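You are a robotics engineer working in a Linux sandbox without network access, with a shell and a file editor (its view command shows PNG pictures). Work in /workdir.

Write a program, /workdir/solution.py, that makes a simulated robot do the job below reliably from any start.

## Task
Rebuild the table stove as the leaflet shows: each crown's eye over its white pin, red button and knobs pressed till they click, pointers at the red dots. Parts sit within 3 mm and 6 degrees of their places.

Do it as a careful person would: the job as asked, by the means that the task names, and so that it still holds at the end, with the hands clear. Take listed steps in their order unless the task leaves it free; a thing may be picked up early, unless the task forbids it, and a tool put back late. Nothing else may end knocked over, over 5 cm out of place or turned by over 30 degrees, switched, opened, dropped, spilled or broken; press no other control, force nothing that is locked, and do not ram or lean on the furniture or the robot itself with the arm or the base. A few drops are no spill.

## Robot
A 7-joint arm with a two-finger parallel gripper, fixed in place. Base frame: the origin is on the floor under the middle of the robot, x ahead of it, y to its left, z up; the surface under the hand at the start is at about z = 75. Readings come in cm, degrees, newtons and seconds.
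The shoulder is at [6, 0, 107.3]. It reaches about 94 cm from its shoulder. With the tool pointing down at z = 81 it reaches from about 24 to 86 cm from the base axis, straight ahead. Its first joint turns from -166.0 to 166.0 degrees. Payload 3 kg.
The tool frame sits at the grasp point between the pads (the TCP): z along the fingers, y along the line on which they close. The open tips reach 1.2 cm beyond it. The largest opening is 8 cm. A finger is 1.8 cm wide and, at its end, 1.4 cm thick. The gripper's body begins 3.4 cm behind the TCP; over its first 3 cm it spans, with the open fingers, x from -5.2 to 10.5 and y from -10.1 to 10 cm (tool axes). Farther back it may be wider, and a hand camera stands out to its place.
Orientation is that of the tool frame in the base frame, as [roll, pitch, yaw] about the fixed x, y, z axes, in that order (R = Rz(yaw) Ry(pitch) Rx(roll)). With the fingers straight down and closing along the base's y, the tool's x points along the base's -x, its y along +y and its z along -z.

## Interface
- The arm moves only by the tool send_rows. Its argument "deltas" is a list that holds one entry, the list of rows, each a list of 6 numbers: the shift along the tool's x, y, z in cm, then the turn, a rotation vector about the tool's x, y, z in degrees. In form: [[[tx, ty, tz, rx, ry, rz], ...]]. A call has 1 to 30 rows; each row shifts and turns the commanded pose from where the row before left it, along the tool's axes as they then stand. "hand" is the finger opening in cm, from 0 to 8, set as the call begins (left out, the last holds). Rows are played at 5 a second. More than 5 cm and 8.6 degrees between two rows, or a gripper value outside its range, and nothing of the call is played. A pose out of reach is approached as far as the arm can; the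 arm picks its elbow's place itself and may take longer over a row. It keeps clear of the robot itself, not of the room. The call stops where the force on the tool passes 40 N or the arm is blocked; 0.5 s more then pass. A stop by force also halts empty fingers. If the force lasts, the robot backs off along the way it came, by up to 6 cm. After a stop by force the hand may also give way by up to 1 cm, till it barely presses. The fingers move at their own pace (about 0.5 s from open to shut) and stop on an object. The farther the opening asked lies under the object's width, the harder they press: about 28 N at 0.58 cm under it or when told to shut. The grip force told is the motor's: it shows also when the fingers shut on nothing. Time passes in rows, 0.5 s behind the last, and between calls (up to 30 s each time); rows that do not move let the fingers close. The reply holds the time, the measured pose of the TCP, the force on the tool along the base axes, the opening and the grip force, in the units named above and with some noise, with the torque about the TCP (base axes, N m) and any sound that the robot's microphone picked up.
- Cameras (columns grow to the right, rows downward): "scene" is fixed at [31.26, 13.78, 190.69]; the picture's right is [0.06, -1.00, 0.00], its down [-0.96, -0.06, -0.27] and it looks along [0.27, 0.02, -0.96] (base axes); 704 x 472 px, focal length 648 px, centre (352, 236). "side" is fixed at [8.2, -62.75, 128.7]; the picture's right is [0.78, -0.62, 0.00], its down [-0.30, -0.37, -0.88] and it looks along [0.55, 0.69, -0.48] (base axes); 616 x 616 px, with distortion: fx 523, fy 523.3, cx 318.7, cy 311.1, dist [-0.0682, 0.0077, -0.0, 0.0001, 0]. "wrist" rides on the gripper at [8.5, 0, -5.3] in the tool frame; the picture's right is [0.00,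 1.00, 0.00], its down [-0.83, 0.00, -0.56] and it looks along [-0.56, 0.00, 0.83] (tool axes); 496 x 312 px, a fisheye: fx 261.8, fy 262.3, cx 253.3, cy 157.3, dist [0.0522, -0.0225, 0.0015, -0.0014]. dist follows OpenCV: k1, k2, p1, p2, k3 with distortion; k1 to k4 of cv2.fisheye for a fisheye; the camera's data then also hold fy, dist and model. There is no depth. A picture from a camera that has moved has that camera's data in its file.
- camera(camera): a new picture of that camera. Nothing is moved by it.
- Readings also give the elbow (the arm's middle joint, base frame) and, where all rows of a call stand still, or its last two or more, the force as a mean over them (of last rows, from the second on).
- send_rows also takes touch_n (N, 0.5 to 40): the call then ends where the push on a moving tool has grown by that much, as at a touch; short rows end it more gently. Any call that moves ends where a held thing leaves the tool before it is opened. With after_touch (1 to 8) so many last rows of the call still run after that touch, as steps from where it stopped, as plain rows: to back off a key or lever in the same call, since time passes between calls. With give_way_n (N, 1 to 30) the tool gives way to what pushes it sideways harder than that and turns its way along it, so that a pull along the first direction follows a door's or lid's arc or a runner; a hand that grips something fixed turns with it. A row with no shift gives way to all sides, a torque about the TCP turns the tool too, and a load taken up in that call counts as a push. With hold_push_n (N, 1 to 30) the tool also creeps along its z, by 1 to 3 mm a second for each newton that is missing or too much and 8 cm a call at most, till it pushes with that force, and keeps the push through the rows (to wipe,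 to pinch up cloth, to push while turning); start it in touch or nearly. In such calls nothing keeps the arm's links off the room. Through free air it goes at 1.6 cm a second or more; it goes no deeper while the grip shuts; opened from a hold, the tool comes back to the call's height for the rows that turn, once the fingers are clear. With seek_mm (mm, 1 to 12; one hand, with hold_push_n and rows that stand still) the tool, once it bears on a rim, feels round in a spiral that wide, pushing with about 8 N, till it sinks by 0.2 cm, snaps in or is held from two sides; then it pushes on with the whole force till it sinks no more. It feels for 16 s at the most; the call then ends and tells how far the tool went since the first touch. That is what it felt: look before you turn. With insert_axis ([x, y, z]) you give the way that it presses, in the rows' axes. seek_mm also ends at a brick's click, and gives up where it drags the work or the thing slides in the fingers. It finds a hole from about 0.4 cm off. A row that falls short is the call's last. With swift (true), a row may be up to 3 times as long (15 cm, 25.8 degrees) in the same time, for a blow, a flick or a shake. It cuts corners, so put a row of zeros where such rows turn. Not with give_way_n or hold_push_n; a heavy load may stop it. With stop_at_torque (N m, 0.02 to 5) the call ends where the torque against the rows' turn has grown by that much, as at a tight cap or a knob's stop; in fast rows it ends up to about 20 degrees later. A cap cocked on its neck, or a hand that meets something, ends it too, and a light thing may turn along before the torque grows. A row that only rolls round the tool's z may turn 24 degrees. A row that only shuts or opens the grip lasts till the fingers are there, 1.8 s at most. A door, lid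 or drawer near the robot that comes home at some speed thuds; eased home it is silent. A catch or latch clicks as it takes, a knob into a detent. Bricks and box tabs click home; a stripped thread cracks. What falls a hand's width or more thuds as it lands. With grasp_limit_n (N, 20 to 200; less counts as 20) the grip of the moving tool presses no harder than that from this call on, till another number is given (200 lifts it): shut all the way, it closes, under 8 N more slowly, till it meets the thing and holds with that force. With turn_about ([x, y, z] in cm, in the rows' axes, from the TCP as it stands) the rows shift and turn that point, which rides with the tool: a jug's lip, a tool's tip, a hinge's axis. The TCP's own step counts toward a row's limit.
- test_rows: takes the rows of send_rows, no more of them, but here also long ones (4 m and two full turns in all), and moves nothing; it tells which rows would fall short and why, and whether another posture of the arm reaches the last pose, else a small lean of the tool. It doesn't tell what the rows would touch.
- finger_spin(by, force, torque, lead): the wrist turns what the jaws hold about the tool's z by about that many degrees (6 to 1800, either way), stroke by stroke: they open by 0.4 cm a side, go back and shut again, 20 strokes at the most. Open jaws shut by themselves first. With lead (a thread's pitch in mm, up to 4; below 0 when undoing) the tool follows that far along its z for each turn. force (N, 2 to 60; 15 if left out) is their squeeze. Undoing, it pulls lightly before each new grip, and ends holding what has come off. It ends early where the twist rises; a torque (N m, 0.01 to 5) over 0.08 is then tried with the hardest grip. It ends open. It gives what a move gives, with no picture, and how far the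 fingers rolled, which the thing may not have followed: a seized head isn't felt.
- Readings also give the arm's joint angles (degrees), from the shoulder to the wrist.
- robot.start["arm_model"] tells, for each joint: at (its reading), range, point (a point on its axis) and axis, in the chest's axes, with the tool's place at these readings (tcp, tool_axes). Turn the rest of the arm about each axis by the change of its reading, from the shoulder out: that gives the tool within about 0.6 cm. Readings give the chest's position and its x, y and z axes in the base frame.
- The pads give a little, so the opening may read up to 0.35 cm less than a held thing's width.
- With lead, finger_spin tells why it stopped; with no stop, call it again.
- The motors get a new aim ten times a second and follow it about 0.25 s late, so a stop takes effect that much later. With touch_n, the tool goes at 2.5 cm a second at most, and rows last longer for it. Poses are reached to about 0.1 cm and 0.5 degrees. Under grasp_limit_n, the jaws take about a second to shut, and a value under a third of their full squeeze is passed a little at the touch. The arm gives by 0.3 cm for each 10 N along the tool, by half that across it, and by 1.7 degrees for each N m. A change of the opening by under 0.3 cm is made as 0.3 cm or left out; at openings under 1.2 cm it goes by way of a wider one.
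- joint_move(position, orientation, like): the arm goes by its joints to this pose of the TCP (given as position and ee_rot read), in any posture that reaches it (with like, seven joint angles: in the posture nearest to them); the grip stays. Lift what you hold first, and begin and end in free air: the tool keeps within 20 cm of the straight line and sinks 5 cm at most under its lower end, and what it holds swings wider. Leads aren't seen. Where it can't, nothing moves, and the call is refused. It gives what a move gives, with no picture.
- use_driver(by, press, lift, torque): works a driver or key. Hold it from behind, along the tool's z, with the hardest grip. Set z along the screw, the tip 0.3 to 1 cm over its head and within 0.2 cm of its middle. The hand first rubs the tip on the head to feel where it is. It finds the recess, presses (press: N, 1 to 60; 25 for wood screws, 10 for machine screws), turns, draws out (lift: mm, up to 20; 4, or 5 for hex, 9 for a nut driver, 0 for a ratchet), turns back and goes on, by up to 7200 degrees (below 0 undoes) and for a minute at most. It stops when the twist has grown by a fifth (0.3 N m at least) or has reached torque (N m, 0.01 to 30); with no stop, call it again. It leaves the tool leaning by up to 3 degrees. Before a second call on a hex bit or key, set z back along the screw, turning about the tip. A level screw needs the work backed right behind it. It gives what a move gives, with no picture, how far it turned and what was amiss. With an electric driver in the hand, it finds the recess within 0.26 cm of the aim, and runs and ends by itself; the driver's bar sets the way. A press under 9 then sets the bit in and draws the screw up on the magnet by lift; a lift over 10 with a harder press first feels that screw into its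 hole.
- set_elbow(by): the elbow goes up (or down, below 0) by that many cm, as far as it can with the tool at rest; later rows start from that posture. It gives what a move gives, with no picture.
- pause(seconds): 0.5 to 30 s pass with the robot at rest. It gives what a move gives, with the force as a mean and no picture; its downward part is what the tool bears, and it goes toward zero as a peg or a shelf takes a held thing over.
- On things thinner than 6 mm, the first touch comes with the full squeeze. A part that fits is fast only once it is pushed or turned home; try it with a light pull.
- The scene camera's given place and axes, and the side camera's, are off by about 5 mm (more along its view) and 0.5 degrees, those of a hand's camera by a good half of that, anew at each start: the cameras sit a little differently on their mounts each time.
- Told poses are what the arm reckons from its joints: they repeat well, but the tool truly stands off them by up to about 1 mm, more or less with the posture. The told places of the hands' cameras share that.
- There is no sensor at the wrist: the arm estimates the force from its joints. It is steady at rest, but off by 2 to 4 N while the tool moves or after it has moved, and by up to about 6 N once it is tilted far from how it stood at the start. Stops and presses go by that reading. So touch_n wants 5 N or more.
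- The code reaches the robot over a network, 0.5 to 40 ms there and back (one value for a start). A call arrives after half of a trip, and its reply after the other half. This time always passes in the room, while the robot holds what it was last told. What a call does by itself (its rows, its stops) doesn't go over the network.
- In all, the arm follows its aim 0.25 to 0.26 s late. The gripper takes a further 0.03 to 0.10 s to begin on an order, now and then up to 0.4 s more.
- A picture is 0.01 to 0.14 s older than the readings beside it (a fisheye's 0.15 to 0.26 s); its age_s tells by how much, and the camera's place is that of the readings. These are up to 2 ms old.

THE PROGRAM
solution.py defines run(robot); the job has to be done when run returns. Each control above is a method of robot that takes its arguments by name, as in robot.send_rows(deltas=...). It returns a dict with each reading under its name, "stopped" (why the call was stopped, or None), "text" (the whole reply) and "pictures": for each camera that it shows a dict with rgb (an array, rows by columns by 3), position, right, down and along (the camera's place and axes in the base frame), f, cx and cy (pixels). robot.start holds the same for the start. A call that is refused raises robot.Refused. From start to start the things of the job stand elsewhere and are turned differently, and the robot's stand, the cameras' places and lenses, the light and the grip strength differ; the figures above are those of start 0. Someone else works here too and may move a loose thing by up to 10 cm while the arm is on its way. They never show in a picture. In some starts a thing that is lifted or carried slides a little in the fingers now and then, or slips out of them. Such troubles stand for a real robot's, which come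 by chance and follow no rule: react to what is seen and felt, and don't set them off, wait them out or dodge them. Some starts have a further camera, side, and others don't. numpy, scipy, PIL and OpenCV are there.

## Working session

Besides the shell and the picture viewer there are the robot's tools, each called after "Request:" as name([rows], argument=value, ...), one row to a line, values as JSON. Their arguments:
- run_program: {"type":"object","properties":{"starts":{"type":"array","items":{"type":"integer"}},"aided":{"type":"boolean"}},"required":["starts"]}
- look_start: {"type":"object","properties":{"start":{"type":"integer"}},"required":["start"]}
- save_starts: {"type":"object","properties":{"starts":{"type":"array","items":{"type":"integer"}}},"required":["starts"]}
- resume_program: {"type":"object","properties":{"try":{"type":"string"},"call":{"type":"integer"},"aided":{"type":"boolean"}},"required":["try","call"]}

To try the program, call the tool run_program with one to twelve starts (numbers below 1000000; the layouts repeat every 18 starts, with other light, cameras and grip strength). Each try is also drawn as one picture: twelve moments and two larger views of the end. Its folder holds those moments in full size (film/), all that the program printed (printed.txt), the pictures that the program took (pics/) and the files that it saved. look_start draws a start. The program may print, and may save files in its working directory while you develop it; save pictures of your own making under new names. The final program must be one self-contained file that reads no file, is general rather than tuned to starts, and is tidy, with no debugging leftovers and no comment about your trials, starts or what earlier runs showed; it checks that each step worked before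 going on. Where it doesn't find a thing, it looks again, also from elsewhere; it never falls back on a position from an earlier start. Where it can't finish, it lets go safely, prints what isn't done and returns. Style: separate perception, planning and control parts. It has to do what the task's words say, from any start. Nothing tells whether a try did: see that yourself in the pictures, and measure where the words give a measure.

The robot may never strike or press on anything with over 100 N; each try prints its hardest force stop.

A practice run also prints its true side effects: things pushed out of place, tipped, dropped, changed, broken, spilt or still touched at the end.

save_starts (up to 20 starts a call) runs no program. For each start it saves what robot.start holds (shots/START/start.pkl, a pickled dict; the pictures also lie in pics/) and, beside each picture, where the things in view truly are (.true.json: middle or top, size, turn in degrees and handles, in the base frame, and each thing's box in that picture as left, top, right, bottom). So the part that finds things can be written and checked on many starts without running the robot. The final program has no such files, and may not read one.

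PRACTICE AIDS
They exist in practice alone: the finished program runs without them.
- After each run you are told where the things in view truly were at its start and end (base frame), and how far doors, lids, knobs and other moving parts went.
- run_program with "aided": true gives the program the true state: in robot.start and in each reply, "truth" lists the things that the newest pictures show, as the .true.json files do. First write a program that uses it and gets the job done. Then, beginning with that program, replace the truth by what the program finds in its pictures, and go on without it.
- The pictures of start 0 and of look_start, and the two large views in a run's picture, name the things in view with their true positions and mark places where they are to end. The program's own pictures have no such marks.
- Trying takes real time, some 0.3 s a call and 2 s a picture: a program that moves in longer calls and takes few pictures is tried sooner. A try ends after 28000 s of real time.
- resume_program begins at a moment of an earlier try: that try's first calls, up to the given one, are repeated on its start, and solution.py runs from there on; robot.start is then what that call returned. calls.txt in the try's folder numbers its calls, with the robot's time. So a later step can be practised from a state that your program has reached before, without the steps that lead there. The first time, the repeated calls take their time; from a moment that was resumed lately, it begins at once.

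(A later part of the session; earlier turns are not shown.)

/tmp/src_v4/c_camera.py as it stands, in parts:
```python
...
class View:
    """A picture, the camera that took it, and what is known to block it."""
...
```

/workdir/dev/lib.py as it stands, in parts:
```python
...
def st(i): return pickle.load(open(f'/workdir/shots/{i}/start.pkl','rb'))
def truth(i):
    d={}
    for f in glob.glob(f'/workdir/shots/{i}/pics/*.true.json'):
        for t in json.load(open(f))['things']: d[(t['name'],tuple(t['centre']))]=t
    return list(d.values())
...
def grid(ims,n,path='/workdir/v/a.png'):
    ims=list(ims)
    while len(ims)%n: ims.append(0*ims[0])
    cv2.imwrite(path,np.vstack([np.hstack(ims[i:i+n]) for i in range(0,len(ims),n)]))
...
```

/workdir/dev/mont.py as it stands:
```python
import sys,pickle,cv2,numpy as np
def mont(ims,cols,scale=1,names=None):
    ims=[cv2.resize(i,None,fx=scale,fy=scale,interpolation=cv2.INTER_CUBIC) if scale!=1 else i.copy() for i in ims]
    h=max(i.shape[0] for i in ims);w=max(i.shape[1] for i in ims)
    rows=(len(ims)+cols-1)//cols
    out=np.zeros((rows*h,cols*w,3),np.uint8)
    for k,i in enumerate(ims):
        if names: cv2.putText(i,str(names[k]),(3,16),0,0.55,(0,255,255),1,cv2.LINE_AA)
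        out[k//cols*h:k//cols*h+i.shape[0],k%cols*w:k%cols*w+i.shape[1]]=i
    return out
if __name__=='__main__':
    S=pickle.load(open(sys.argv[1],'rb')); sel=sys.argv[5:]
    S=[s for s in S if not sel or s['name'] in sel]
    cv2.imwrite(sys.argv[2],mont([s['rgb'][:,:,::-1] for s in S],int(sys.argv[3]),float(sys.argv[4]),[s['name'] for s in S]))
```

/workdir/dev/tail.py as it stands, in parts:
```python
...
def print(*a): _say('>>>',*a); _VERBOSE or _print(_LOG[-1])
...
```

```bash
cd /workdir && cat src/d_perception.py
```

```text
# ============================================================================
# Perception: what is known of the workplace, and finding its things
# ============================================================================

BOUNDS = np.array([(-58, -43), (58, 32)])  # the corners of the table's usable top, in the board's frame
FAINT, CREDIBLE, CONVINCING = 0.23, 0.42, 0.56


class Part:
    """A part of the stove: its seat in the stove's frame and where it was last seen."""

    def __init__(self, name, kind, seat):
        self.name, self.kind, self.seat = name, kind, seat
        self.pose, self.seated, self.clicked = None, False, False

    @property
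    def middle(self):
        return carry(self.pose, self.kind.middle)

    def overlaps(self, kind, point):
        """Whether this part is where the middle of a part of that kind is seen."""
        return (self.pose is not None and self.kind.wide == kind.wide and (self.kind is kind or not self.seated)
                and np.linalg.norm((self.middle - point)[:2]) < min(kind.radius, 4) + 0.5)


class Workplace:
    def __init__(self):
        self.stove = self.board = self.leaflet = None
        self.parts = [Part(*step) for step in LEAFLET_STEPS]

    def move_stove(self, T):
        for part in self.parts:
            if part.seated:
                part.pose = T @ inverse(self.stove) @ part.pose
        self.stove = T

    def note(self, part, T):
        """Put a part down as seen at T, where no other loose part can be."""
        for other in self.parts:
            if not other.seated and other.overlaps(part.kind, carry(T, part.kind.middle)):
                other.pose = None
        part.pose = T

    def ground(self, points):
        """Height of the surface under each point: the table, the board or the stove's top."""
        on_board, on_stove = (carry(inverse(T), points) for T in (self.board, self.stove))
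        level = TABLE_LEVEL + BOARD_HEIGHT * (np.abs(on_board[..., :2]) < BOARD_HALF).all(-1)
        top = points[..., 2] - on_stove[..., 2] / self.stove[2, 2]
        return np.where((np.abs(on_stove[..., :2]) < STOVE_HALF).all(-1), top, level)

    def on_stove(self, point):
        return self.ground(point) > TABLE_LEVEL + 2 * BOARD_HEIGHT

    def pile_height(self, point, radius):
        """How high the fittings and the seated parts stand over the ground around a point."""
        points = np.vstack([carry(T, cloud_of(model, 0.35)) for model, T in self.fixed_bodies()[1:]])
        near = np.linalg.norm(points[:, :2] - point[:2], axis=1) < radius
        return (points[near, 2] - self.ground(point)).max(initial=0.0)

    def admits(self, kind, T):
        """From 0 to 1: whether a part can be at this pose without sticking in something."""
        points = carry(T, kind.cloud[::3])
        depth = -min(model.distance(carry(inverse(B), points), 0.1).min()
                     for model, B in [(TABLE, np.eye(4)), (BOARD, self.board), *self.fixed_bodies()])
        return np.interp(depth, (0.35, 1.2), (1.0, 0.3))

    def flat_on_ground(self, T):
        """The pose nearest to T that stands flat on the surface under it."""
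        slope = self.stove if self.on_stove(T[:3, 3]) else np.eye(4)
        return pose((*T[:2, 3], self.ground(T[:3, 3])), slope[:3, :3]) @ turn("z", yaw_of(inverse(slope) @ T))

    def onto_ground(self, view, pixel, height):
        """Where the line of sight through a pixel first comes to `height` over the ground."""
        levels = np.arange(TABLE_LEVEL + 9, TABLE_LEVEL - 0.2, -0.1) + height
        ray = view.at_level(pixel, levels[:, None])
        return ray[np.argmax(levels <= self.ground(ray) + height)]

    def part_bodies(self, *without):
        """The (model, pose) of each part whose place is known."""
        return [(p.kind.model, p.pose) for p in self.parts if p not in without and p.pose is not None]

    def seated_bodies(self, without=None):
        return [(p.kind.model, p.pose) for p in self.parts if p is not without and p.seated]

    def seated_solids(self):
        """The solids of the seated parts, in the stove's frame."""
        return [solid.moved(p.seat) for p in self.parts if p.seated for solid in p.kind.model.solids]

    def fixed_bodies(self, without=None):
        return [(STOVE_BODY, self.stove), (FITTINGS, self.stove), *self.seated_bodies(without)]

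    def bodies(self, *without):
        return [(STOVE_BODY, self.stove), (FITTINGS, self.stove), *self.part_bodies(*without)]

    def neighbours(self, part):
        """The loose parts close to a part, the nearest first."""
        apart = {p: gap(p.pose, part.pose)[0] - p.kind.radius - part.kind.radius
                 for p in self.parts if p is not part and p.pose is not None and not p.seated}
        return sorted((p for p in apart if apart[p] < 9), key=apart.get)

    def in_the_way(self, part):
        """The parts that have to come off the stove before this one goes on, the topmost first."""
        later = self.parts[self.parts.index(part) + 1:]
        return [p for p in later[::-1] if (np.allclose(p.seat[:2, 3], part.seat[:2, 3]) if p.seated else
                                           p.pose is not None and self.on_stove(p.middle))]

    def spots(self, spacing):
        """A grid of points over the table."""
        xs, ys = (low + (high - low) * spread(high - low, spacing) for low, high in BOUNDS.T)
        return carry(self.board, [(x, y, 0) for x in xs for y in ys])

    def on_table(self, point, margin=0.0):
        place = carry(inverse(self.board), point)[:2]
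        return bool((place > BOUNDS[0] - margin).all() and (place < BOUNDS[1] + margin).all())

    def take_stock(self, view):
        """Find the loose parts in a picture of the whole table; the clearest sighting of a thing names it."""
        loose = [p for p in self.parts if not p.seated]
        kinds = list(dict.fromkeys(p.kind for p in loose))
        for part in loose:
            part.pose = None
        seen = [(found, kind) for kind in kinds for found in sightings(kind, view, self)]
        for found, kind in sorted(seen, key=lambda entry: -entry[0].score):
            free = [p for p in loose if p.kind is kind and p.pose is None]
            point = carry(found.pose, kind.middle)
            if free and found.score > FAINT and not any(p.overlaps(kind, point) for p in self.parts):
                free[0].pose = found.pose
        for a, b in itertools.combinations(loose, 2):
            if a.kind is b.kind and a.pose is not None and b.pose is not None:
                if (a.middle - b.middle) @ (self.stove @ (a.seat - b.seat))[:3, 3] < 0:
                    a.pose, b.pose = b.pose, a.pose

    def candidates(self, part, view):
        """Points in a picture that are worth a close look when a part is missing, the best first."""
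        kind, others = part.kind, [p for p in self.parts if p.seated or p.kind is not part.kind]
        rated = [(f.score, carry(f.pose, kind.middle)) for f in sightings(kind, view, self, 8) if f.score > FAINT]
        known = [(FITTINGS, self.stove), *((p.kind.model, p.pose) for p in others if p.pose is not None)]
        rated += [(CONVINCING, point) for point in patches(kind, view, self, known)]
        points = [point for _, point in sorted(rated, key=lambda entry: -entry[0])
                  if not any(p.overlaps(kind, point) and p.kind is kind for p in others)]
        return distinct(points, 2.0)


def distinct(points, apart):
    kept = []
    for point in points:
        if all(np.linalg.norm(point - other) > apart for other in kept):
            kept.append(point)
    return kept


# ---- the stove, the board and the leaflet ---------------------------------------

def find_stove(view, seated=()):
    """Search a whole picture for the stove with the solids of its seated parts."""
    middle = view.at_level(view.centre, TABLE_LEVEL + BOARD_HEIGHT + STOVE_HEIGHT)
    guesses = [pose(middle) @ turn("z", yaw) for yaw in range(0, 360, 6)]
    span = 0.4 * np.linalg.norm(middle - view.eye)
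    sketch, fittings = (Model([*model.solids, *seated]) for model in (STOVE_SKETCH, FITTINGS))
    rough = best_fits(sketch, guesses, [view], span, leeway(3, 3, 2, 2, 2, 10), 4, reaches=COARSE)[0]
    return fit(fittings, rough.pose, [view], leeway(1, 1, 1, 2, 2, 3))


def find_board(view, stove):
    """The board near the stove; its y axis points away from the robot."""
    view = view.behind([(STOVE_BODY, stove)])
    guesses = [shift(*stove[:2, 3], TABLE_LEVEL + BOARD_HEIGHT) @ turn("z", yaw) for yaw in range(0, 180, 3)]
    found = best_fits(BOARD, guesses, [view], 28, leeway(3, 3, 0.01, 0.002, 0.002, 10), 4, reaches=COARSE)[0]
    facing_away = found.pose[:2, 1] @ found.pose[:2, 3] > 0
    return found if facing_away else found._replace(pose=found.pose @ turn("z", 180))


def leaflet_stand(board):
    """The place right behind the board."""
    return board @ shift(0, BOARD_HALF[1] + 1.5, -BOARD_HEIGHT)


def find_leaflet(view, board):
    guesses = [leaflet_stand(board) @ turn("z", yaw) for yaw in range(-30, 31, 5)]
    return best_fits(LEAFLET, guesses, [view], 12, leeway(3, 3, 0.01, 0.2, 0.002, 10), 3, reaches=COARSE)[0]


def calibrate(views, stove):
    """Fit the stove and the wrist camera's true place on its mount to views from all round."""
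    correction = np.eye(4)
    slack = np.r_[leeway(2, 2, 2, 3, 3, 3), leeway(0.2, 0.2, 0.2, 0.3, 0.3, 0.3)]
    for reach in (7, 6, 5, 4, 3, 2.5, 2, 2, 1.5):
        normal, pull = np.diag(slack ** -2.0), np.r_[np.zeros(6), -untwist(correction) / slack[6:] ** 2]
        for view in views:
            view.place(view.told @ correction)
            outline = Outline(FITTINGS, stove, view).search(stove, reach)
            misses = outline.misses(stove)
            slopes = np.c_[outline.slopes(stove, np.eye(4)), -outline.slopes(stove, inverse(stove) @ view.frame)]
            weighted = slopes.T * outline.weights(misses, reach)
            normal, pull = normal + weighted @ slopes, pull + weighted @ misses
        step = np.linalg.solve(normal, pull)
        stove, correction = stove @ twist(step[:6]), correction @ twist(step[6:])
    for view in views:
        view.place(view.told @ correction)
    return stove, correction


# ---- colour -----------------------------------------------------------------------

def hue_share(hue, points, views):
    hits = [hit for view in views for hit in hue(*view.pick(view.rgb, points[view.sees(points)]).T)]
    return np.mean(hits) if hits else 0.0


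def colouring(kind, T, views):
    """From 0 to 1: how well a part at this pose shows its colour."""
    return min(1.0, 2 * hue_share(kind.hue, carry(T, kind.cloud[::1 + len(kind.cloud) // 250]), views))


def isolation(kind, T, view):
    """From 0 to 1: a bright part stands out from its surroundings, unlike a patch of cloth."""
    if kind.hue is is_neutral:
        return 1.0
    halo = carry(T, kind.middle) + tube(kind.radius + 1.2, kind.radius + 2.5, 0, 0.1).skin(1.2)
    return (1 - hue_share(kind.hue, halo, [view])) ** 3


def silhouette(bodies, view):
    """The pixels that the bodies cover."""
    mask = np.zeros(view.rgb.shape[:2], np.uint8)
    for model, T in bodies:
        pixels = view.project(carry(T, cloud_of(model, 0.35)))
        columns, rows = np.round(pixels[view.contains(pixels, 0)]).astype(int).T
        mask[rows, columns] = 1
    return cv2.dilate(mask, view.brush(0.8)) > 0


def in_the_open(point, view, workplace):
    return workplace.on_table(point) and view.behind([(LEAFLET, workplace.leaflet)]).sees(point[None])[0]


def patches(kind, view, workplace, known):
    """Points where a picture shows a patch of a small part's colour and size that no known body explains."""
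    if kind.wide:
        return []
    mask = kind.hue(*view.rgb.transpose(2, 0, 1)) & ~silhouette(known, view)
    if kind.hue is is_neutral:
        grey = view.rgb.mean(2).astype(np.uint8)
        mask &= grey < 0.72 * cv2.medianBlur(grey, min(len(view.brush(12)), 255))
    mask = cv2.morphologyEx(mask.astype(np.uint8), cv2.MORPH_OPEN, view.brush(0.9))
    _, _, stats, centres = cv2.connectedComponentsWithStats(mask)
    points = []
    for area, centre in zip(stats[1:, cv2.CC_STAT_AREA], centres[1:]):
        point = workplace.onto_ground(view, centre, kind.middle[2])
        if (0.25 < area * view.pixel_size(point) ** 2 / (np.pi * kind.radius ** 2) < 2.5
                and in_the_open(point, view, workplace) and isolation(kind, pose(point), view) > 0.4):
            points.append(point)
    return points


# ---- the parts ----------------------------------------------------------------------

def leaned(degrees, count):
    """Rotations that lean a thing by the given angle in `count` directions."""
    return [turn("z", a) @ turn("x", degrees) @ turn("z", -a) for a in np.arange(count) * 360 / count]


def levelled(T):
    """A round part's pose, turned about its own axis so that its y axis is level."""
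    return T @ turn("z", math.degrees(math.atan2(T[2, 1], T[2, 0])))


def standing_guesses(kind, point, ground):
    """Upright poses at a point; wide parts may hang over an edge."""
    around = point + kind.radius * 0.8 * np.array([T[:3, 0] for T in QUARTERS])
    level = np.median(np.r_[ground(around), ground(point)])
    leans = [np.eye(4), *leaned(6, 6), *leaned(12, 8)] if kind.wide else [np.eye(4)]
    return [shift(*point[:2], level + kind.middle[2]) @ lean @ pose(-kind.middle) for lean in leans]


def tumbled_guesses(kind, point, ground):
    """Poses at a point that lean, lie or stand on their head; wide parts only lean."""
    guesses = []
    for degrees in range(0, 41, 8) if kind.wide else range(0, 181, 18):
        for lean in leaned(degrees, max(1, round(kind.radius ** 0.5 * 15 * math.sin(math.radians(degrees))))):
            T = lean @ pose(-kind.middle)
            guesses.append(shift(*point[:2], ground(point) - carry(T, kind.cloud)[:, 2].min()) @ T)
    return guesses


def marks_seen(kind, T, views):
    """From 0 to 1: how surely the marks that show a part's turn are where T puts them."""
    return rate(kind.marks, T, [view.behind([(kind.core, T)]) for view in views], 0.5) if kind.marks else 1.0


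def fit_turn(kind, T, views, slack, about, least=0.35):
    """Fit a part near T, trying every turn about its own axis; `about` stays where it is in space."""
    fits = [fit(kind.model, T, views, slack, about, least=least)]
    if not kind.marks:
        return fits[0]
    base, masked = fits[0].pose, [view.behind([(kind.core, fits[0].pose)]) for view in views]
    turns = [turn("z", yaw) for yaw in np.arange(0, kind.period, math.degrees(0.3 / kind.radius))]
    turns.sort(key=lambda R: -sum(match(kind.marks, base @ R, view, 0.25)[0].score for view in masked))
    fits += [fit(kind.model, base @ R, views, slack, inverse(R) @ about, least=least) for R in turns[:3]]
    return max(fits, key=lambda f: f.score + marks_seen(kind, f.pose, views) + 0.12 * (f is fits[0]))


def refit(kind, T, views, slack, about):
    """Fit a known part again; its turn is only doubted where its marks should show and don't."""
    found = fit(kind.model, T, views, slack, about, least=0.2)
    if (marks_seen(kind, found.pose, views) < FAINT
            and share_in_sight(kind.marks, found.pose, [view.behind([(kind.core, found.pose)]) for view in views]) > 0.6):
        turned = fit_turn(kind, T, views, slack, about, 0.2)
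        if marks_seen(kind, turned.pose, views) > CREDIBLE:
            return turned
    return found


def identify(kind, guesses, views, credit, span, slack, keep=3, stride=1):
    """Fit a part near the guesses: first its round core, then its turn; `credit` weighs each pose."""
    if kind is KNOB:
        guesses = [T @ turn("z", yaw) for T in guesses for yaw in range(0, 180, 15 if len(guesses) < 9 else 30)]
    about = pose(kind.middle)
    fits = best_fits(kind.model if kind is KNOB else kind.core, guesses, views, span, slack, stride, keep, about=about)
    if kind.marks:
        fits.sort(key=lambda f: -f.score * credit(f.pose))
        fits = [fit_turn(kind, f.pose, views, slack, about) for f in fits[:1 + keep // 4]]
    return by_score(f._replace(score=f.score * credit(f.pose)) for f in fits)[0]


def likely_points(kind, view, workplace, count):
    """Where a picture is most like a kind of part, by its outline and its colour."""
    tile, peaks = 0.2 * view.focal[0], []
    for centre in itertools.product(*(size * spread(size, 0.9 * tile) for size in view.rgb.shape[1::-1])):
        spot = workplace.onto_ground(view, centre, 0.0)
        span = 0.55 * tile * view.pixel_size(spot)
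        if workplace.on_table(spot, span):
            peaks += match(kind.core, pose(spot), view, span, peaks=8)
    rated = []
    for T, score in by_score(peaks):
        point = workplace.onto_ground(view, view.project(carry(T, kind.middle)), kind.middle[2])
        if len(rated) < 40 and in_the_open(point, view, workplace):
            rated.append((score * (0.1 + colouring(kind, T, [view])) * isolation(kind, T, view), point))
    rated += [(0.6, point) for point in patches(kind, view, workplace, [(FITTINGS, workplace.stove)])]
    return distinct([point for _, point in sorted(rated, key=lambda entry: -entry[0])], 1 + kind.radius / 2)[:count]


def sightings(kind, view, workplace, count=7):
    """Fits of a kind of part at its likeliest places in one picture, the best first."""
    slack = leeway(1, 1, 0.2, 3, 3, 8) if kind.wide else leeway(1, 1, 0.02, 0.5, 0.5, 8)
    masked = [view.behind(workplace.fixed_bodies())]

    def credit(T):
        return colouring(kind, T, masked) * isolation(kind, T, view) * (0.7 if workplace.on_stove(T[:3, 3]) else 1)

    return by_score(identify(kind, standing_guesses(kind, point, workplace.ground), masked, credit, 0.8, slack)
                    for point in likely_points(kind, view, workplace, count))


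def find_near(part, point, views, workplace):
    """Fit a loose part to close views of a point: flat on the ground if they allow it, else as it lies."""
    kind, slack = part.kind, leeway(1, 1, 0.5, 4, 4, 8)
    seat, pile = workplace.stove @ part.seat, workplace.pile_height(point, kind.radius)

    def credit(T):
        return colouring(kind, T, views) * workplace.admits(kind, T)

    def also_on_top(guesses):
        return guesses + [shift(z=pile) @ T for T in guesses if pile > 0.5]

    guesses = also_on_top(standing_guesses(kind, point, workplace.ground))
    fits = [identify(kind, guesses + ([] if part.pose is None else [part.pose]), views, credit, 2.0, slack)]
    if np.linalg.norm((seat[:3, 3] - point)[:2]) < 5:
        on_seat = fit_turn(kind, seat, views, leeway(0.3, 0.3, 0.15, 2, 2, 4), pose(kind.middle))
        fits.append(on_seat._replace(score=on_seat.score * credit(on_seat.pose)))
    found = by_score(fits)[0]
    flat = fit(kind.model, workplace.flat_on_ground(found.pose), views, leeway(0.5, 0.5, 0.05, 0.2, 0.2, 4))
    lies_flat = flat.score * credit(flat.pose) > 0.92 * found.score
    if lies_flat:
        found = found._replace(pose=flat.pose)
    if found.score < CONVINCING or kind is BUTTON or not (lies_flat or kind.wide):
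        guesses = also_on_top(tumbled_guesses(kind, point, workplace.ground))
        tumbled = identify(kind, guesses, views, credit, 3.5, slack, 8, 2)
        if tumbled.score > max(found.score + 0.05, CREDIBLE):
            found = tumbled
    return found if kind.marks else found._replace(pose=levelled(found.pose))


def find_in_hand(kind, tool, hold, view):
    """Fit a held part; `hold` is the tool's expected pose in the part's frame."""
    slack = leeway(0.4, 0.1, 0.3, 4, 7, 4) if kind.wide else leeway(0.2, 0.03, 0.12, 0.7, 4, 1.5)

    def slid(slides, reaches):
        return [fit(kind.model, tool @ slide @ inverse(hold), [view], slack, hold, reaches, 0.2) for slide in slides]

    slides = [np.eye(4), shift(z=0.4), shift(0.4), shift(-0.4), turn("y", 10), turn("y", -10)]
    fits = slid(slides, FINE) + slid(slides, SWEEPING)
    if kind.wide:
        fits += slid((turn(axis, angle) for axis in "xz" for angle in (-10, -5, 5, 10)), SWEEPING)
    if by_score(fits)[0].score < CONVINCING:
        fits += slid((shift(x, 0, z) @ turn("y", angle) for x in (-0.6, 0, 0.6) for z in (0, 0.6)
                      for angle in (-24, -12, 0, 12, 24)), SWEEPING if kind.wide else FINE)
    best = max(fits, key=lambda f: f.score + 0.04 * (f is fits[0]))
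    return best if kind.wide else refit(kind, best.pose, [view], slack, inverse(best.pose) @ tool)
```

```bash
cd /workdir && cat dev/x2.py dev/mk.py dev/tail.py dev/lib.py dev/ed.py dev/q6.py dev/q2.py; ls runs
```

```text
def _run(robot):
    j=_job(robot); a=j.arm; w=j.place; part=j.next_part(); B=w.board
    j.locate(part); _tr(robot,'start')
    side=np.sign(carry(inverse(B),part.middle)[0])
    target=B@shift(36.5*side,-22.6,-1.2)
    print(j.take(part)); j.look_at_hand()
    goal=min(twins(SUPPORT,target),key=lambda T:gap(T,part.pose)[1])@j.grasp.hold
    a.follow(straight(a.pose,shift(z=5.5)@goal,1.5,4)); j.look_at_hand()
    goal=min(twins(SUPPORT,target),key=lambda T:gap(T,part.pose)[1])@j.grasp.hold
    a.settle(shift(z=2.5)@goal); a.feel(-UP*2.7,0.3); j.release(); _tr(robot,'down')
    G=B@shift(39.5*side,-10.5,1.3)@turn('z',90)@turn('y',0)@DOWN
    _print(_desc(G)); a.grip(6.0)
    j.travel(shift(z=7)@G); idle=a.rest()
    _print(a.feel(-UP*7.5,0.3,7),a.pose[:3,3]); a.ease(-UP,idle); _tr(robot,'down','wrist')
    a.grip(0.0); _print(a.width); _tr(robot,'shut','wrist'); a.play([shift(z=0.4)@a.pose]); a.play([a.pose@turn('z',-8*k*side) for k in range(1,21)]); _tr(robot,f'twisted {a.state["force"]} {a.roll}','wrist'); T=a.pose; idle=a.rest()
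    d=B[:3,:3]@unit(np.array([-0.15*side,1,0]))
    for k in range(1,13):
        a.play(straight(a.pose,pose(d*1.5*k)@T,0.3),touch_n=20); _tr(robot,f'{k} {a.width} {np.round(a.state["force"]-idle,1)} {a.state["stopped"]}','scene' if k%2 else 'wrist')
    _tr(robot,'end')
    a.grip(6.0); a.rise_to(95); j.views_of(carry(target,(0,14,2)),30,(0,)); _tr(robot,'w','wrist')
# usage: mk.py exp.py run@call [run@call ...] ; builds a dev solution.py which resumes with injected state
import sys,pickle,base64,glob,os,subprocess,numpy as np
os.chdir('/workdir'); snaps=[]
for a in sys.argv[2:]:
    run,call=a.split('@'); f=f'dev/snap/{run}.pkl'
    if not os.path.exists(f): f=f'runs/{run}/snap.pkl'
    S=pickle.load(open(f,'rb')); k=max(c for c in S if c<=int(call)); s=dict(S[k])
    log=pickle.load(open(f'runs/{run}/rec.pkl','rb')); i=int(call)
    while 'position' not in log[i][2]: i-=1
    s['at']=log[i][2]['position']; s['name']=a
    if os.path.exists(f'dev/snap/{run}.extra.pkl'): s.update(pickle.load(open(f'dev/snap/{run}.extra.pkl','rb')))
    snaps.append(s)
subprocess.run(['./build.sh','dev'],stdout=subprocess.DEVNULL)
open('solution.py','a').write(f'''
import base64
_STATES=pickle.loads(base64.b64decode({base64.b64encode(pickle.dumps(snaps))!r}))
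def _job(robot):
    s=min(_STATES,key=lambda s:np.linalg.norm(np.array(s['at'])-robot.start['position'])); _print('state',s['name'])
    a=Arm.__new__(Arm); a.robot=robot; a.state=robot.start; a.shoulder=s['shoulder']; a.opening=robot.start['grip_width']; a.clicks=0
    c=Cameras.__new__(Cameras); c.robot=robot; c.arm=a; c.mount=s['mount']; c.corrections=s['corr']
    A0,C0,V0=Arm,Cameras,View; g=globals(); g['Arm']=lambda r:a; g['Cameras']=lambda r,x:c; g['View']=lambda p:None
    class R: start={{'pictures':{{'scene':None}}}}
    j=Job(R); g['Arm'],g['Cameras'],g['View']=A0,C0,V0
    w=j.place; w.stove,w.board,w.leaflet=s['stove'],s['board'],s['leaflet']; j.side=s['side']; j.s=s
    for p,(T,seated) in zip(w.parts,s['parts']): p.pose,p.seated=T,seated
    return j
def _tr(robot,tag,cam='scene'):
    r=robot.camera(camera=cam)
    _print(f"#{{len(_R[0].log)-1}}",tag,[(t['name'][:6],t['centre'],t.get('yaw'),t.get('tilt')) for t in r.get('truth',[]) if any(x in t['name'] for x in ('napkin','towel','support','board')) and t['centre'][2]<83.9])
'''+open(sys.argv[1]).read())
# ---- development only ----
import pickle, time, sys, traceback
def _P(T): return None if T is None else f"({T[0,3]:.2f} {T[1,3]:.2f} {T[2,3]:.2f} yaw {yaw_of(T):.1f} lean {lean_of(T):.1f})"
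def _U(T): u=untwist(T); return f"[{u[0]:.2f} {u[1]:.2f} {u[2]:.2f} | {np.degrees(u[3]):.1f} {np.degrees(u[4]):.1f} {np.degrees(u[5]):.1f}]"
class _Rec:
    def __init__(s,r): s.r=r; s.start=r.start; s.Refused=r.Refused; s.log=[('start',None,r.start)]; s.last=r.start
    def __getattr__(s,n):
        def call(**k):
            out=getattr(s.r,n)(**k); s.log.append((n,k,out))
            if n!='camera':
                s.last=out
                if out.get('stopped') or out.get('heard') or 'short' in out.get('text',''): _say('   !',str(out.get('stopped'))[:60],out.get('heard'),out['position'],out['force'],out['grip_width'], 'SHORT' if 'short' in out['text'] else '')
            return out
        return call
_R=[None]; _LOG=[]
def _say(*a):
    line=f"#{len(_R[0].log)-1} t{_R[0].last['clock']:.0f} "+' '.join(map(str,a)); _LOG.append(line)
    if _VERBOSE: _print(line)
_VERBOSE=False; _print=print
def print(*a): _say('>>>',*a); _VERBOSE or _print(_LOG[-1])
def _wrap(owner,name,fmt):
    f=getattr(owner,name) if owner else globals()[name]
    def g(*a,**k):
        r=f(*a,**k)
        try: _say(name,fmt(r,*a))
        except Exception as e: _say(name,'fmt',repr(e))
        return r
    if owner: setattr(owner,name,g)
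    else: globals()[name]=g
def _desc(T):
    p=Posture(np.array([6,0,107.3]),T); l,h=lean_and_heading(T); return f"head {h:.0f} lean {np.degrees(np.linalg.norm(l)):.0f} reach {p.reach:.1f} bend {p.bend:.0f} roll {p.roll:.0f}"
_wrap(None,'calibrate',lambda r,v,s:f"{len(v)} views stove {_P(r[0])} corr {_U(r[1])} rates {[round(float(rate(FITTINGS,r[0],[x])),2) for x in v]}")
_wrap(Workplace,'take_stock',lambda r,w,*a:'; '.join(f"{p.name} {_P(p.pose)}" for p in w.parts if not p.seated))
_wrap(Job,'examine',lambda r,j,p,pt:f"{p.name} at {np.round(pt,1)} -> {r} {_P(p.pose)}")
_wrap(None,'find_in_hand',lambda r,k,tool,hold,v:f"score {r.score:.2f} change {_U(inverse(hold)@inverse(r.pose)@tool)} width {_R[0].last['grip_width']}")
_wrap(None,'plan_grasp',lambda r,room,p,*a:f"{p.name} "+(f"cost {r.grasp.cost:.1f} {_U(r.grasp.take@DOWN)} {_desc(r.source@r.grasp.take)}" if r else 'NONE'))
_wrap(None,'plan_set_down',lambda r,room,k,g,s:f"{_P(r)} {_desc(r@g.hold)}")
_wrap(Workplace,'candidates',lambda r,w,p,v:f"{p.name} {[np.round(x,1).tolist() for x in r]}")
_wrap(Job,'insert',lambda r,j,p:f"{p.name} {r} left {_U(inverse(j.over_seat(p,0))@j.arm.pose)} {_desc(j.arm.pose)} j7 {j.arm.roll}")
_wrap(Job,'sits_well',lambda r,j,p,v,l:f"{p.name} {r} {len(v)}v {_U(inverse(j.place.stove@p.seat)@p.pose)} sight {share_in_sight(p.kind.model,p.pose,[x.behind(j.place.bodies(p)) for x in v]):.2f}")
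_wrap(Arm,'draw_in',lambda r,a,b:f"{b:.0f} {a.state['joint angles']}")
_wrap(Job,'advance',lambda r,j,p:f"==== {p.name} {p.seated}")
_wrap(Job,'inspect',lambda r,j:f"==== {[p.name for p in j.place.parts if not p.seated]}")
_wrap(None,'find_stove',lambda r,*a:f"{r.score:.2f} {_P(r.pose)}")
_fit0=fit; _id0=identify; _ft0=fit_turn
def fit(*a,**k):
    r=_fit0(*a,**k); c=sys._getframe(1).f_code.co_name
    if c in('find_near','track_stove','track_board','survey'): _say('  fit in',c,f"score {r.score:.2f} change {_U(inverse(a[1]@(a[4] if len(a)>4 else np.eye(4)))@r.pose@(a[4] if len(a)>4 else np.eye(4)))}")
    return r
def fit_turn(*a,**k):
    r=_ft0(*a,**k); c=sys._getframe(1).f_code.co_name
    if c in('refit','sits_well') and a[0].marks: _say('  turn in',c,f"score {r.score:.2f} marks {marks_seen(a[0],r.pose,a[2]):.2f} change {_U(inverse(a[1])@r.pose)}")
    return r
_rf0=refit
def refit(*a,**k):
    r=_rf0(*a,**k)
    if sys._getframe(1).f_code.co_name=='approach': _say('  refit',f"score {r.score:.2f} marks {marks_seen(a[0],r.pose,a[2]):.2f} change {_U(inverse(a[1])@r.pose)}")
    return r
def identify(*a,**k):
    r=_id0(*a,**k)
    if sys._getframe(1).f_code.co_name=='find_near': _say('  identify',f"{len(a[2])} views score {r.score:.2f} marks {marks_seen(a[0],r.pose,a[2]):.2f} {_P(r.pose)}")
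    return r
_SNAP={}
def _snap(j):
    w=j.place
    return dict(stove=w.stove,board=w.board,leaflet=w.leaflet,parts=[(p.pose,p.seated) for p in w.parts],corr=dict(j.cameras.corrections),mount=j.cameras.mount,shoulder=j.arm.shoulder,side=j.side,opening=j.arm.opening)
_adv0=Job.advance
def _adv(j,p):
    _SNAP[len(_R[0].log)-1]=_snap(j); return _adv0(j,p)
Job.advance=_adv
_wrap(Job,'is_home',lambda r,j,p:f"{p.name} {r}")
_run=run
def run(robot):
    _R[0]=_Rec(robot); t0=time.process_time()
    try: _run(_R[0])
    except Exception: _print(traceback.format_exc())
    finally:
        _say('cpu',round(time.process_time()-t0))
        open('log.txt','w').write('\n'.join(_LOG)+'\n')
        for n,k,o in _R[0].log:
            for p in o.get('pictures',{}).values(): p['rgb']=cv2.imencode('.png',np.asarray(p['rgb'],np.uint8))[1]
        pickle.dump(_R[0].log,open('rec.pkl','wb')); pickle.dump(_SNAP,open('snap.pkl','wb'))
import glob,pickle,sys,os,time
sys.path.insert(0,'/workdir/dev')
from mont import mont
for f in sorted(glob.glob('/workdir/src/*.py')): exec(compile(open(f).read(),f,'exec'))
def load(run): return {s['name']:s for s in pickle.load(open(glob.glob(f'/workdir/runs/{run}*/shots.pkl')[0],'rb'))}
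def draw(view,items,centre=None,size=None,sc=3,gamma=0.65):
    im=(255*(view.rgb[:,:,::-1]/255.)**gamma).astype(np.uint8)
    o=np.zeros(2)
    if centre is not None:
        c=view.project(np.array(centre,float)); o=np.round(c-size/2)
        im=cv2.warpAffine(im,np.float32([[1,0,-o[0]],[0,1,-o[1]]]),(size,size))
    im=cv2.resize(im,None,fx=sc,fy=sc,interpolation=cv2.INTER_CUBIC)
    for m,T in items:
        ol=Outline(m,T,view,3.0)
        if not len(ol.points): continue
        ol.search(T,2.0); ms=ol.misses(T)
        for p,me,d in zip(ol.pixels(T),ol.merit,ms):
            col=(0,255,0) if me>0.4 and abs(d)<0.7 else (0,0,255)
            q=((p-o+0.5)*sc-0.5)*8
            cv2.circle(im,(int(q[0]),int(q[1])),6,col,-1,cv2.LINE_AA,3)
    return im
def rect(view,T,half,res):
    hx,hy=(half,half) if np.isscalar(half) else half
    X,Y=np.meshgrid(np.arange(-hx,hx,res),np.arange(hy,-hy,-res))
    return np.clip(sample(view.rgb,view.project(carry(T,np.stack([X,Y,0*X],-1))))[:,:,::-1],0,255).astype(np.uint8)
import json
def st(i): return pickle.load(open(f'/workdir/shots/{i}/start.pkl','rb'))
def truth(i):
    d={}
    for f in glob.glob(f'/workdir/shots/{i}/pics/*.true.json'):
        for t in json.load(open(f))['things']: d[(t['name'],tuple(t['centre']))]=t
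    return list(d.values())
def tool_of(p): return pose(p['tcp'],Rotation.from_euler('xyz',p['ee_rot'],degrees=True).as_matrix())
def P(T): return f"({T[0,3]:.2f} {T[1,3]:.2f} {T[2,3]:.2f} yaw {yaw_of(T):.1f} lean {lean_of(T):.1f})"
def U(T): u=untwist(T); return f"[{u[0]:.2f} {u[1]:.2f} {u[2]:.2f} | {np.degrees(u[3]):.1f} {np.degrees(u[4]):.1f} {np.degrees(u[5]):.1f}]"
def place_of(i):
    d=pickle.load(open('/workdir/dev/places.pkl','rb'))[i]; w=Workplace(); w.stove,w.board,w.leaflet=d['stove'],d['board'],d['leaflet']
    for p,T in zip(w.parts,d['parts']): p.pose=T
    return w
def desc(sh,T):
    p=Posture(sh,T); l,h=lean_and_heading(T); return f"head {h:.0f} lean {np.degrees(np.linalg.norm(l)):.0f} reach {p.reach:.1f} bend {p.bend:.0f} swiv {p.swivel:.0f} roll {p.roll:.0f}"
import re
class Rec:
    def __init__(s,run):
        s.dir=glob.glob(f'/workdir/runs/{run}*')[0]; s.log=pickle.load(open(s.dir+'/rec.pkl','rb')); s.txt=open(s.dir+'/log.txt').read()
        m=re.findall(r'corr \[(.*?)\]',s.txt); u=np.array(m[-1].replace('|','').split(),float) if m else np.zeros(6); s.corr=twist(np.r_[u[:3],np.radians(u[3:])])
    def state(s,i):
        while 'position' not in s.log[i][2]: i-=1
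        return s.log[i][2]
    def tool(s,i): r=s.state(i); return pose(r['position'],Rotation.from_euler('xyz',r['ee_rot'],degrees=True).as_matrix())
    def pics(s,a,b): return [i for i in range(a,min(b+1,len(s.log))) if s.log[i][0]=='camera']
    def view(s,i):
        (n,p),=s.log[i][2]['pictures'].items(); p=dict(p); p['rgb']=cv2.imdecode(p['rgb'],1)
        return View(p,s.corr).behind([(finger_shadow(s.state(i)['grip_width']),s.tool(i))]) if n=='wrist' else View(p)
def grid(ims,n,path='/workdir/v/a.png'):
    ims=list(ims)
    while len(ims)%n: ims.append(0*ims[0])
    cv2.imwrite(path,np.vstack([np.hstack(ims[i:i+n]) for i in range(0,len(ims),n)]))
class Replay:
    class Refused(Exception): pass
    class End(Exception): pass
    def __init__(s,run,upto=10**9):
        s.rec=Rec(run); s.i=0; s.upto=upto; s.start=s._dec(s.rec.log[0][2])
    def _dec(s,o):
        o=dict(o)
        if 'pictures' in o: o['pictures']={n:{**p,'rgb':cv2.imdecode(p['rgb'],1)} for n,p in o['pictures'].items()}
        return o
    def __getattr__(s,n):
        def call(**k):
            s.i+=1
            if s.i>s.upto or s.rec.log[s.i][0]!=n: raise Replay.End(f'{s.i} {n}')
            return s._dec(s.rec.log[s.i][2])
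        return call
def sub(f,a,b,n=1):
    s=open(f).read(); assert s.count(a)>=1,(f,a); open(f,'w').write(s.replace(a,b) if n==0 else s.replace(a,b,n))
def between(f,a,b,new):
    s=open(f).read(); i=s.index(a); j=s.index(b,i) if b else len(s); open(f,'w').write(s[:i]+new+s[j:])
A,B,C,D,E,F,G=[f'/workdir/src/{x}.py' for x in ('a_geometry','b_models','c_camera','d_perception','e_planning','f_control','g_task')]
TAIL='/workdir/dev/tail.py'
exec(open('/workdir/dev/lib.py').read())
r=Rec(sys.argv[1]); ids=[int(x) for x in sys.argv[2:]]; ims=[]
for i in ids:
    v=r.view(i); im=(255*(v.rgb[:,:,::-1]/255.)**0.8).astype(np.uint8); im=cv2.resize(im,(560,352),interpolation=cv2.INTER_AREA); cv2.putText(im,str(i),(10,30),0,1,(0,255,0),2); ims.append(im)
grid(ims,3)
exec(open('/workdir/dev/lib.py').read())
r=Rec(sys.argv[1]); ids=r.pics(int(sys.argv[2]),int(sys.argv[3])); print(ids)
ims=[]
for i in ids:
    v=r.view(i); im=(255*(v.rgb[:,:,::-1]/255.)**0.75).astype(np.uint8); im=cv2.resize(im,(744,468),interpolation=cv2.INTER_CUBIC); cv2.putText(im,str(i),(10,30),0,1,(0,255,0),2); ims.append(im)
grid(ims,2)
002_start2
003_start1
004_start13
005_start13
006_start13
007_start1
008_start1
009_start13
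010_start13
010_start2
011_start1
011_start15
011_start2
011_start7
012_start2
013_start2
014_start1
015_start15
016_start1
017_start1
018_start1
019_start1
020_start15
021_start15
022_start3
022_start4
022_start5
022_start6
022_start8
022_start9
023_start10
023_start11
023_start12
023_start4
023_start6
023_start9
024_start6
025_start6
026_start10
027_start12
028_start10
028_start12
028_start14
028_start16
028_start17
028_start6
029_start1
029_start15
029_start2
029_start7
030_start15
031_start15
032_start15
033_start15
```

```bash
cd /workdir && export OMP_NUM_THREADS=1 OPENBLAS_NUM_THREADS=1 && python - <<'P'
exec(open('/workdir/dev/lib.py').read())
ims=[]
for i in (1,2,7,15):
    s=st(i); v=View(s['pictures']['scene']); im=(255*(v.rgb[:,:,::-1]/255.)**0.8).astype(np.uint8); im=cv2.resize(im,(880,590),interpolation=cv2.INTER_CUBIC); cv2.putText(im,str(i),(10,30),0,1,(0,255,0),2); ims.append(im)
    print(i,[(t['name'],t['centre'],t.get('size')) for t in truth(i) if any(x in t['name'] for x in('napkin','towel','support','board'))])
grid(ims,2)
P
```

```text
1 [('round pan support', [73.5, 56.2, 78.5], [14.5, 14.5, 4.7]), ('round pan support', [78.3, -17.0, 78.0], [14.5, 14.5, 4.7]), ('grey stove board', [65.7, 21.0, 75.6], [86.0, 33.0, 1.2])]
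2 [('round pan support', [78.5, 51.2, 78.5], [14.5, 14.5, 4.7]), ('round pan support', [83.8, -24.5, 78.0], [14.5, 14.5, 4.7])]
7 [('round pan support', [79.6, 50.6, 78.0], [14.5, 14.5, 4.7]), ('round pan support', [75.3, -28.6, 78.0], [14.5, 14.5, 4.7])]
15 [('round pan support', [73.5, 56.2, 78.5], [14.5, 14.5, 4.7]), ('round pan support', [77.8, -22.6, 78.0], [14.5, 14.5, 4.7]), ('grey stove board', [65.7, 21.0, 75.6], [86.0, 33.0, 1.2])]
```

View /workdir/v/a.png

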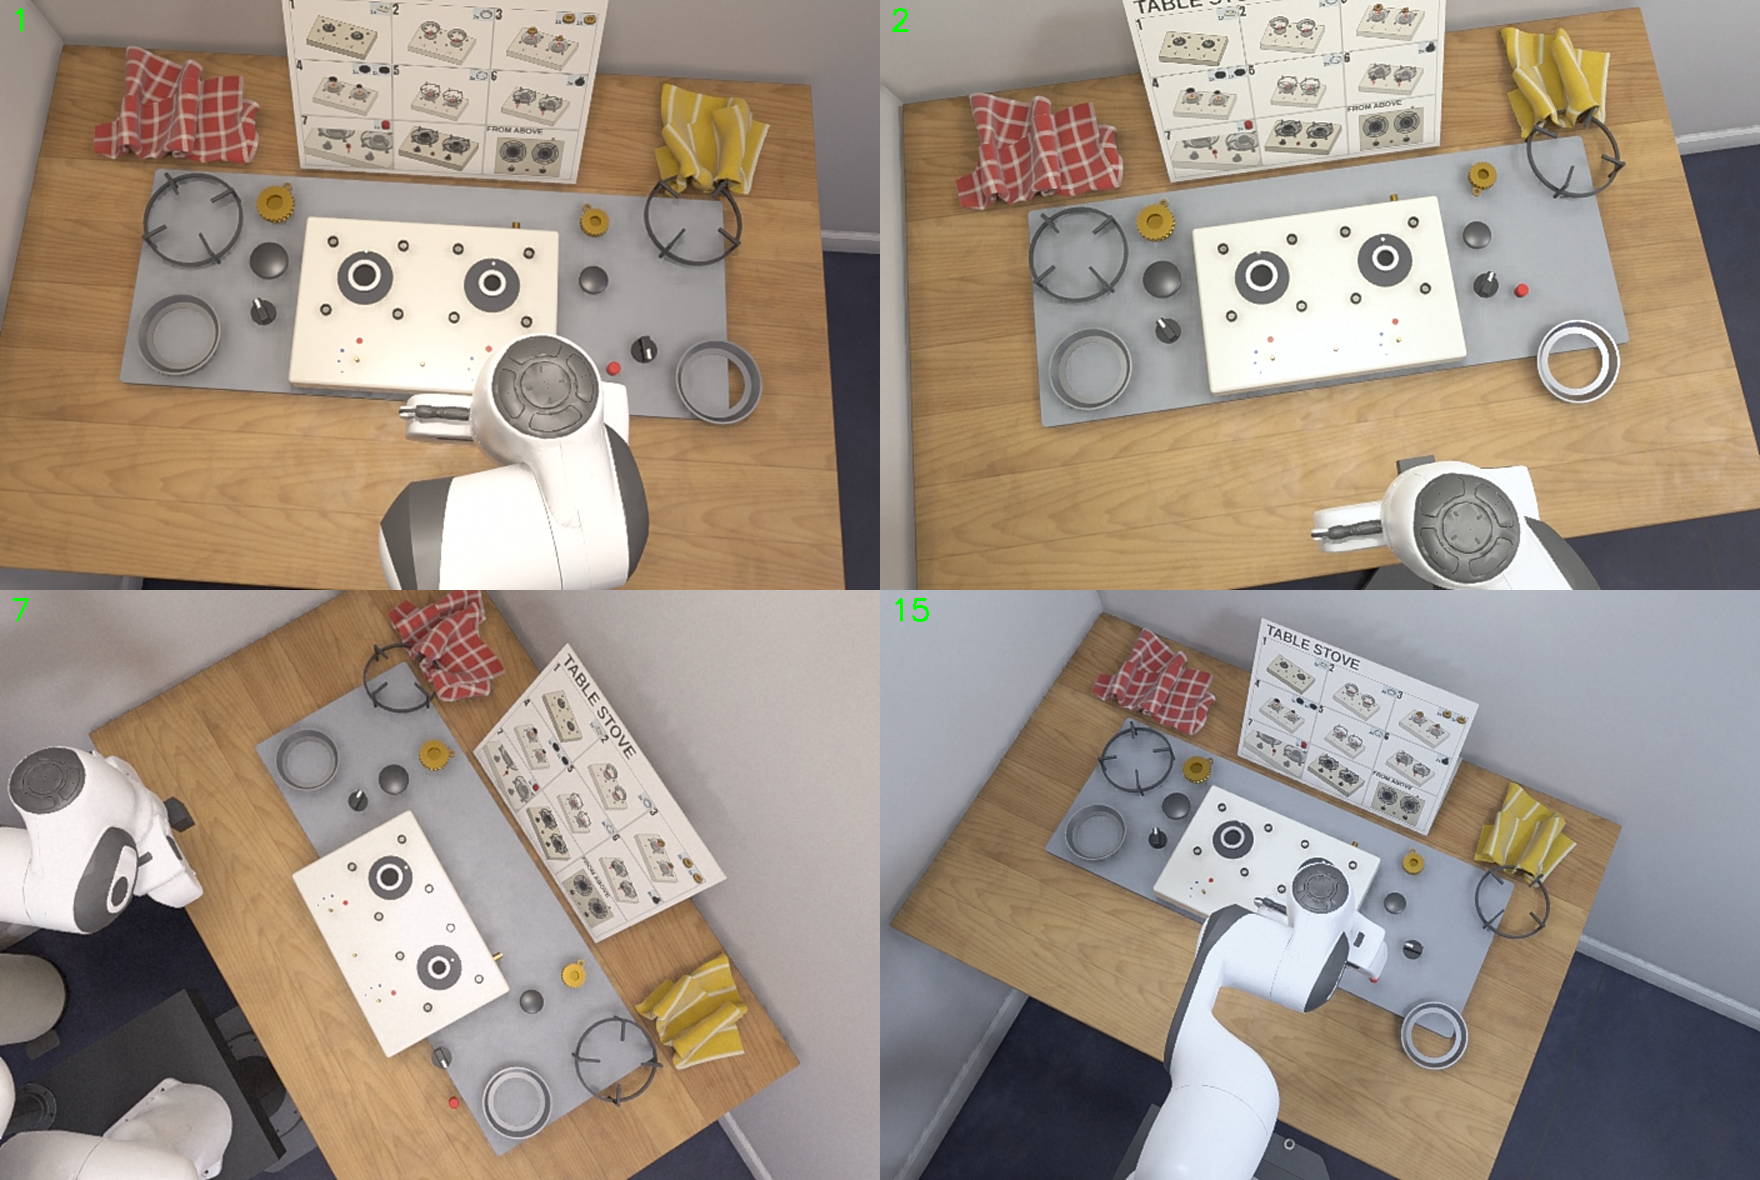

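```bash
cd /workdir && ls runs/033_start15 runs/029_start7; cat runs/033_start15/printed.txt | cut -c1-330 | tail -24; grep -l -i "napkin" runs/*/*.txt | head -20; cat dev/x1.py | head -40
```

```text
runs/029_start7:
calls.txt
film
film.png
log.txt
pics
printed.txt
rec.pkl
solution.py

runs/033_start15:
calls.txt
film
film.png
log.txt
pics
printed.txt
rec.pkl
snap.pkl
solution.py
state 029_start15@269
#7 start [('round ', [77.8, -22.6, 78.0], -68.0, 7), ('yellow', [91.1, -19.9, 76.5], None, None)]
#17 t414 >>> True
#28 down [('round ', [43.2, -15.8, 77.4], -90.0, 1), ('yellow', [56.9, -19.3, 76.8], None, None)]
head 0 lean 0 reach 45.0 bend 21 roll -21
True [ 55.57 -18.68  77.7 ]
#35 down [('round ', [43.2, -15.8, 77.4], -90.0, 1), ('yellow', [56.8, -19.4, 76.6], None, None), ('grey s', [65.7, 21.0, 75.6], -90.0, 0)]
0.18
#37 shut [('round ', [43.2, -15.8, 77.4], -90.0, 1), ('yellow', [56.7, -20.3, 76.7], None, None), ('grey s', [65.7, 21.0, 75.6], -90.0, 0)]
#40 twisted [1.1, -1.1, 1.2] -168.8 [('round ', [47.3, -23.0, 77.4], -58.0, 1), ('yellow', [56.8, -18.9, 77.2], None, None), ('grey s', [65.7, 21.0, 75.6], -90.0, 0)]
#43 1 0.18 [-1.5 -0.2 -1.2] None [('round ', [48.8, -23.7, 77.4], -46.0, 1), ('yellow', [57.8, -18.5, 77.3], None, None), ('grey s', [65.7, 21.0, 75.6], -90.0, 0)]
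#45 2 0.18 [-2.5  1.9 -0.5] None [('round ', [50.4, -24.8, 77.4], -32.0, 1), ('yellow', [58.9, -18.3, 77.3], None, None), ('grey s', [65.7, 21.0, 75.6], -90.0, 0)]
#47 3 0.18 [-0.9 -0.1 -1.9] None [('round ', [50.7, -24.9, 77.4], -30.0, 1), ('yellow', [59.7, -18.3, 77.3], None, None), ('grey s', [65.7, 21.0, 75.6], -90.0, 0)]
#49 4 0.18 [-0.4 -0.4 -0.8] None [('round ', [50.8, -24.9, 77.4], -29.0, 1), ('yellow', [60.6, -18.2, 77.2], None, None), ('grey s', [65.7, 21.0, 75.6], -90.0, 0)]
#51 5 0.18 [-2.2 -0.8 -0.4] None [('round ', [50.8, -24.9, 77.4], -29.0, 1), ('yellow', [61.5, -18.2, 77.1], None, None), ('grey s', [65.7, 21.0, 75.6], -90.0, 0)]
#53 6 0.18 [-4.6 -2.1  0.8] None [('round ', [51.3, -25.0, 77.5], -25.0, 1), ('yellow', [62.6, -18.0, 77.0], None, None), ('grey s', [65.7, 21.0, 75.6], -90.0, 0)]
#55 7 0.21 [-7.4 -3.   0.7] None [('round ', [51.9, -25.6, 77.5], -19.0, 2), ('yellow', [63.7, -18.0, 76.9], None, None), ('grey s', [65.7, 21.0, 75.6], -90.0, 0)]
#57 8 0.21 [-12.7  -3.7   0.3] None [('round ', [52.3, -25.8, 77.5], -16.0, 1), ('yellow', [64.9, -17.9, 76.8], None, None), ('grey s', [65.7, 21.0, 75.6], -90.0, 0)]
#59 9 0.18 [-1.9  1.5  0.1] None [('round ', [52.0, -26.6, 77.4], -18.0, 0), ('yellow', [68.5, -17.6, 77.0], None, None), ('grey s', [65.8, 21.0, 75.6], -90.0, 0)]
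#61 10 0.18 [-0.7  0.3  0.1] None [('round ', [52.0, -26.6, 77.4], -18.0, 0), ('yellow', [69.5, -17.7, 77.0], None, None), ('grey s', [65.8, 21.0, 75.6], -90.0, 0)]
#63 11 0.18 [-0.6  0.   0.6] None [('round ', [52.0, -26.6, 77.4], -18.0, 0), ('yellow', [71.1, -17.5, 77.0], None, None), ('grey s', [65.8, 21.0, 75.6], -90.0, 0)]
#65 12 0.18 [-0.5  0.4 -1.8] None [('round ', [52.0, -26.6, 77.4], -18.0, 0), ('yellow', [72.5, -17.4, 77.0], None, None), ('grey s', [65.8, 21.0, 75.6], -90.0, 0)]
#66 end [('round ', [52.0, -26.6, 77.4], -18.0, 0), ('yellow', [72.5, -17.4, 77.0], None, None), ('grey s', [65.8, 21.0, 75.6], -90.0, 0)]
#73 w [('round ', [52.0, -26.6, 77.4], -18.0, 0), ('yellow', [73.8, -16.7, 77.0], None, None)]
runs/012_start2/printed.txt
runs/013_start2/printed.txt
runs/014_start1/printed.txt
runs/015_start15/printed.txt
runs/016_start1/printed.txt
def _run(robot):
    j=_job(robot); a=j.arm; w=j.place; part=j.next_part(); B=w.board
    j.locate(part); _tr(robot,'start')
    side=np.sign(carry(inverse(B),part.middle)[0])
    target=B@shift(36.5*side,-22.6,-1.2)
    near=min(twins(SUPPORT,target),key=lambda T:gap(T,part.pose)[1])
    print(j.take(part)); j.look_at_hand(); _tr(robot,'lifted')
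    goal=min(twins(SUPPORT,target),key=lambda T:gap(T,part.pose)[1])@j.grasp.hold
    _print(_desc(goal))
    a.follow(straight(a.pose,shift(z=5.5)@goal,1.5,4)); _tr(robot,'carried'); j.look_at_hand()
    goal=min(twins(SUPPORT,target),key=lambda T:gap(T,part.pose)[1])@j.grasp.hold
    a.settle(shift(z=2.5)@goal); a.feel(-UP*2.7,0.3); j.release(); _tr(robot,'down')
    j.views_of(carry(target,(0,7,2)),24,(0,0)); _tr(robot,'w','wrist')
```

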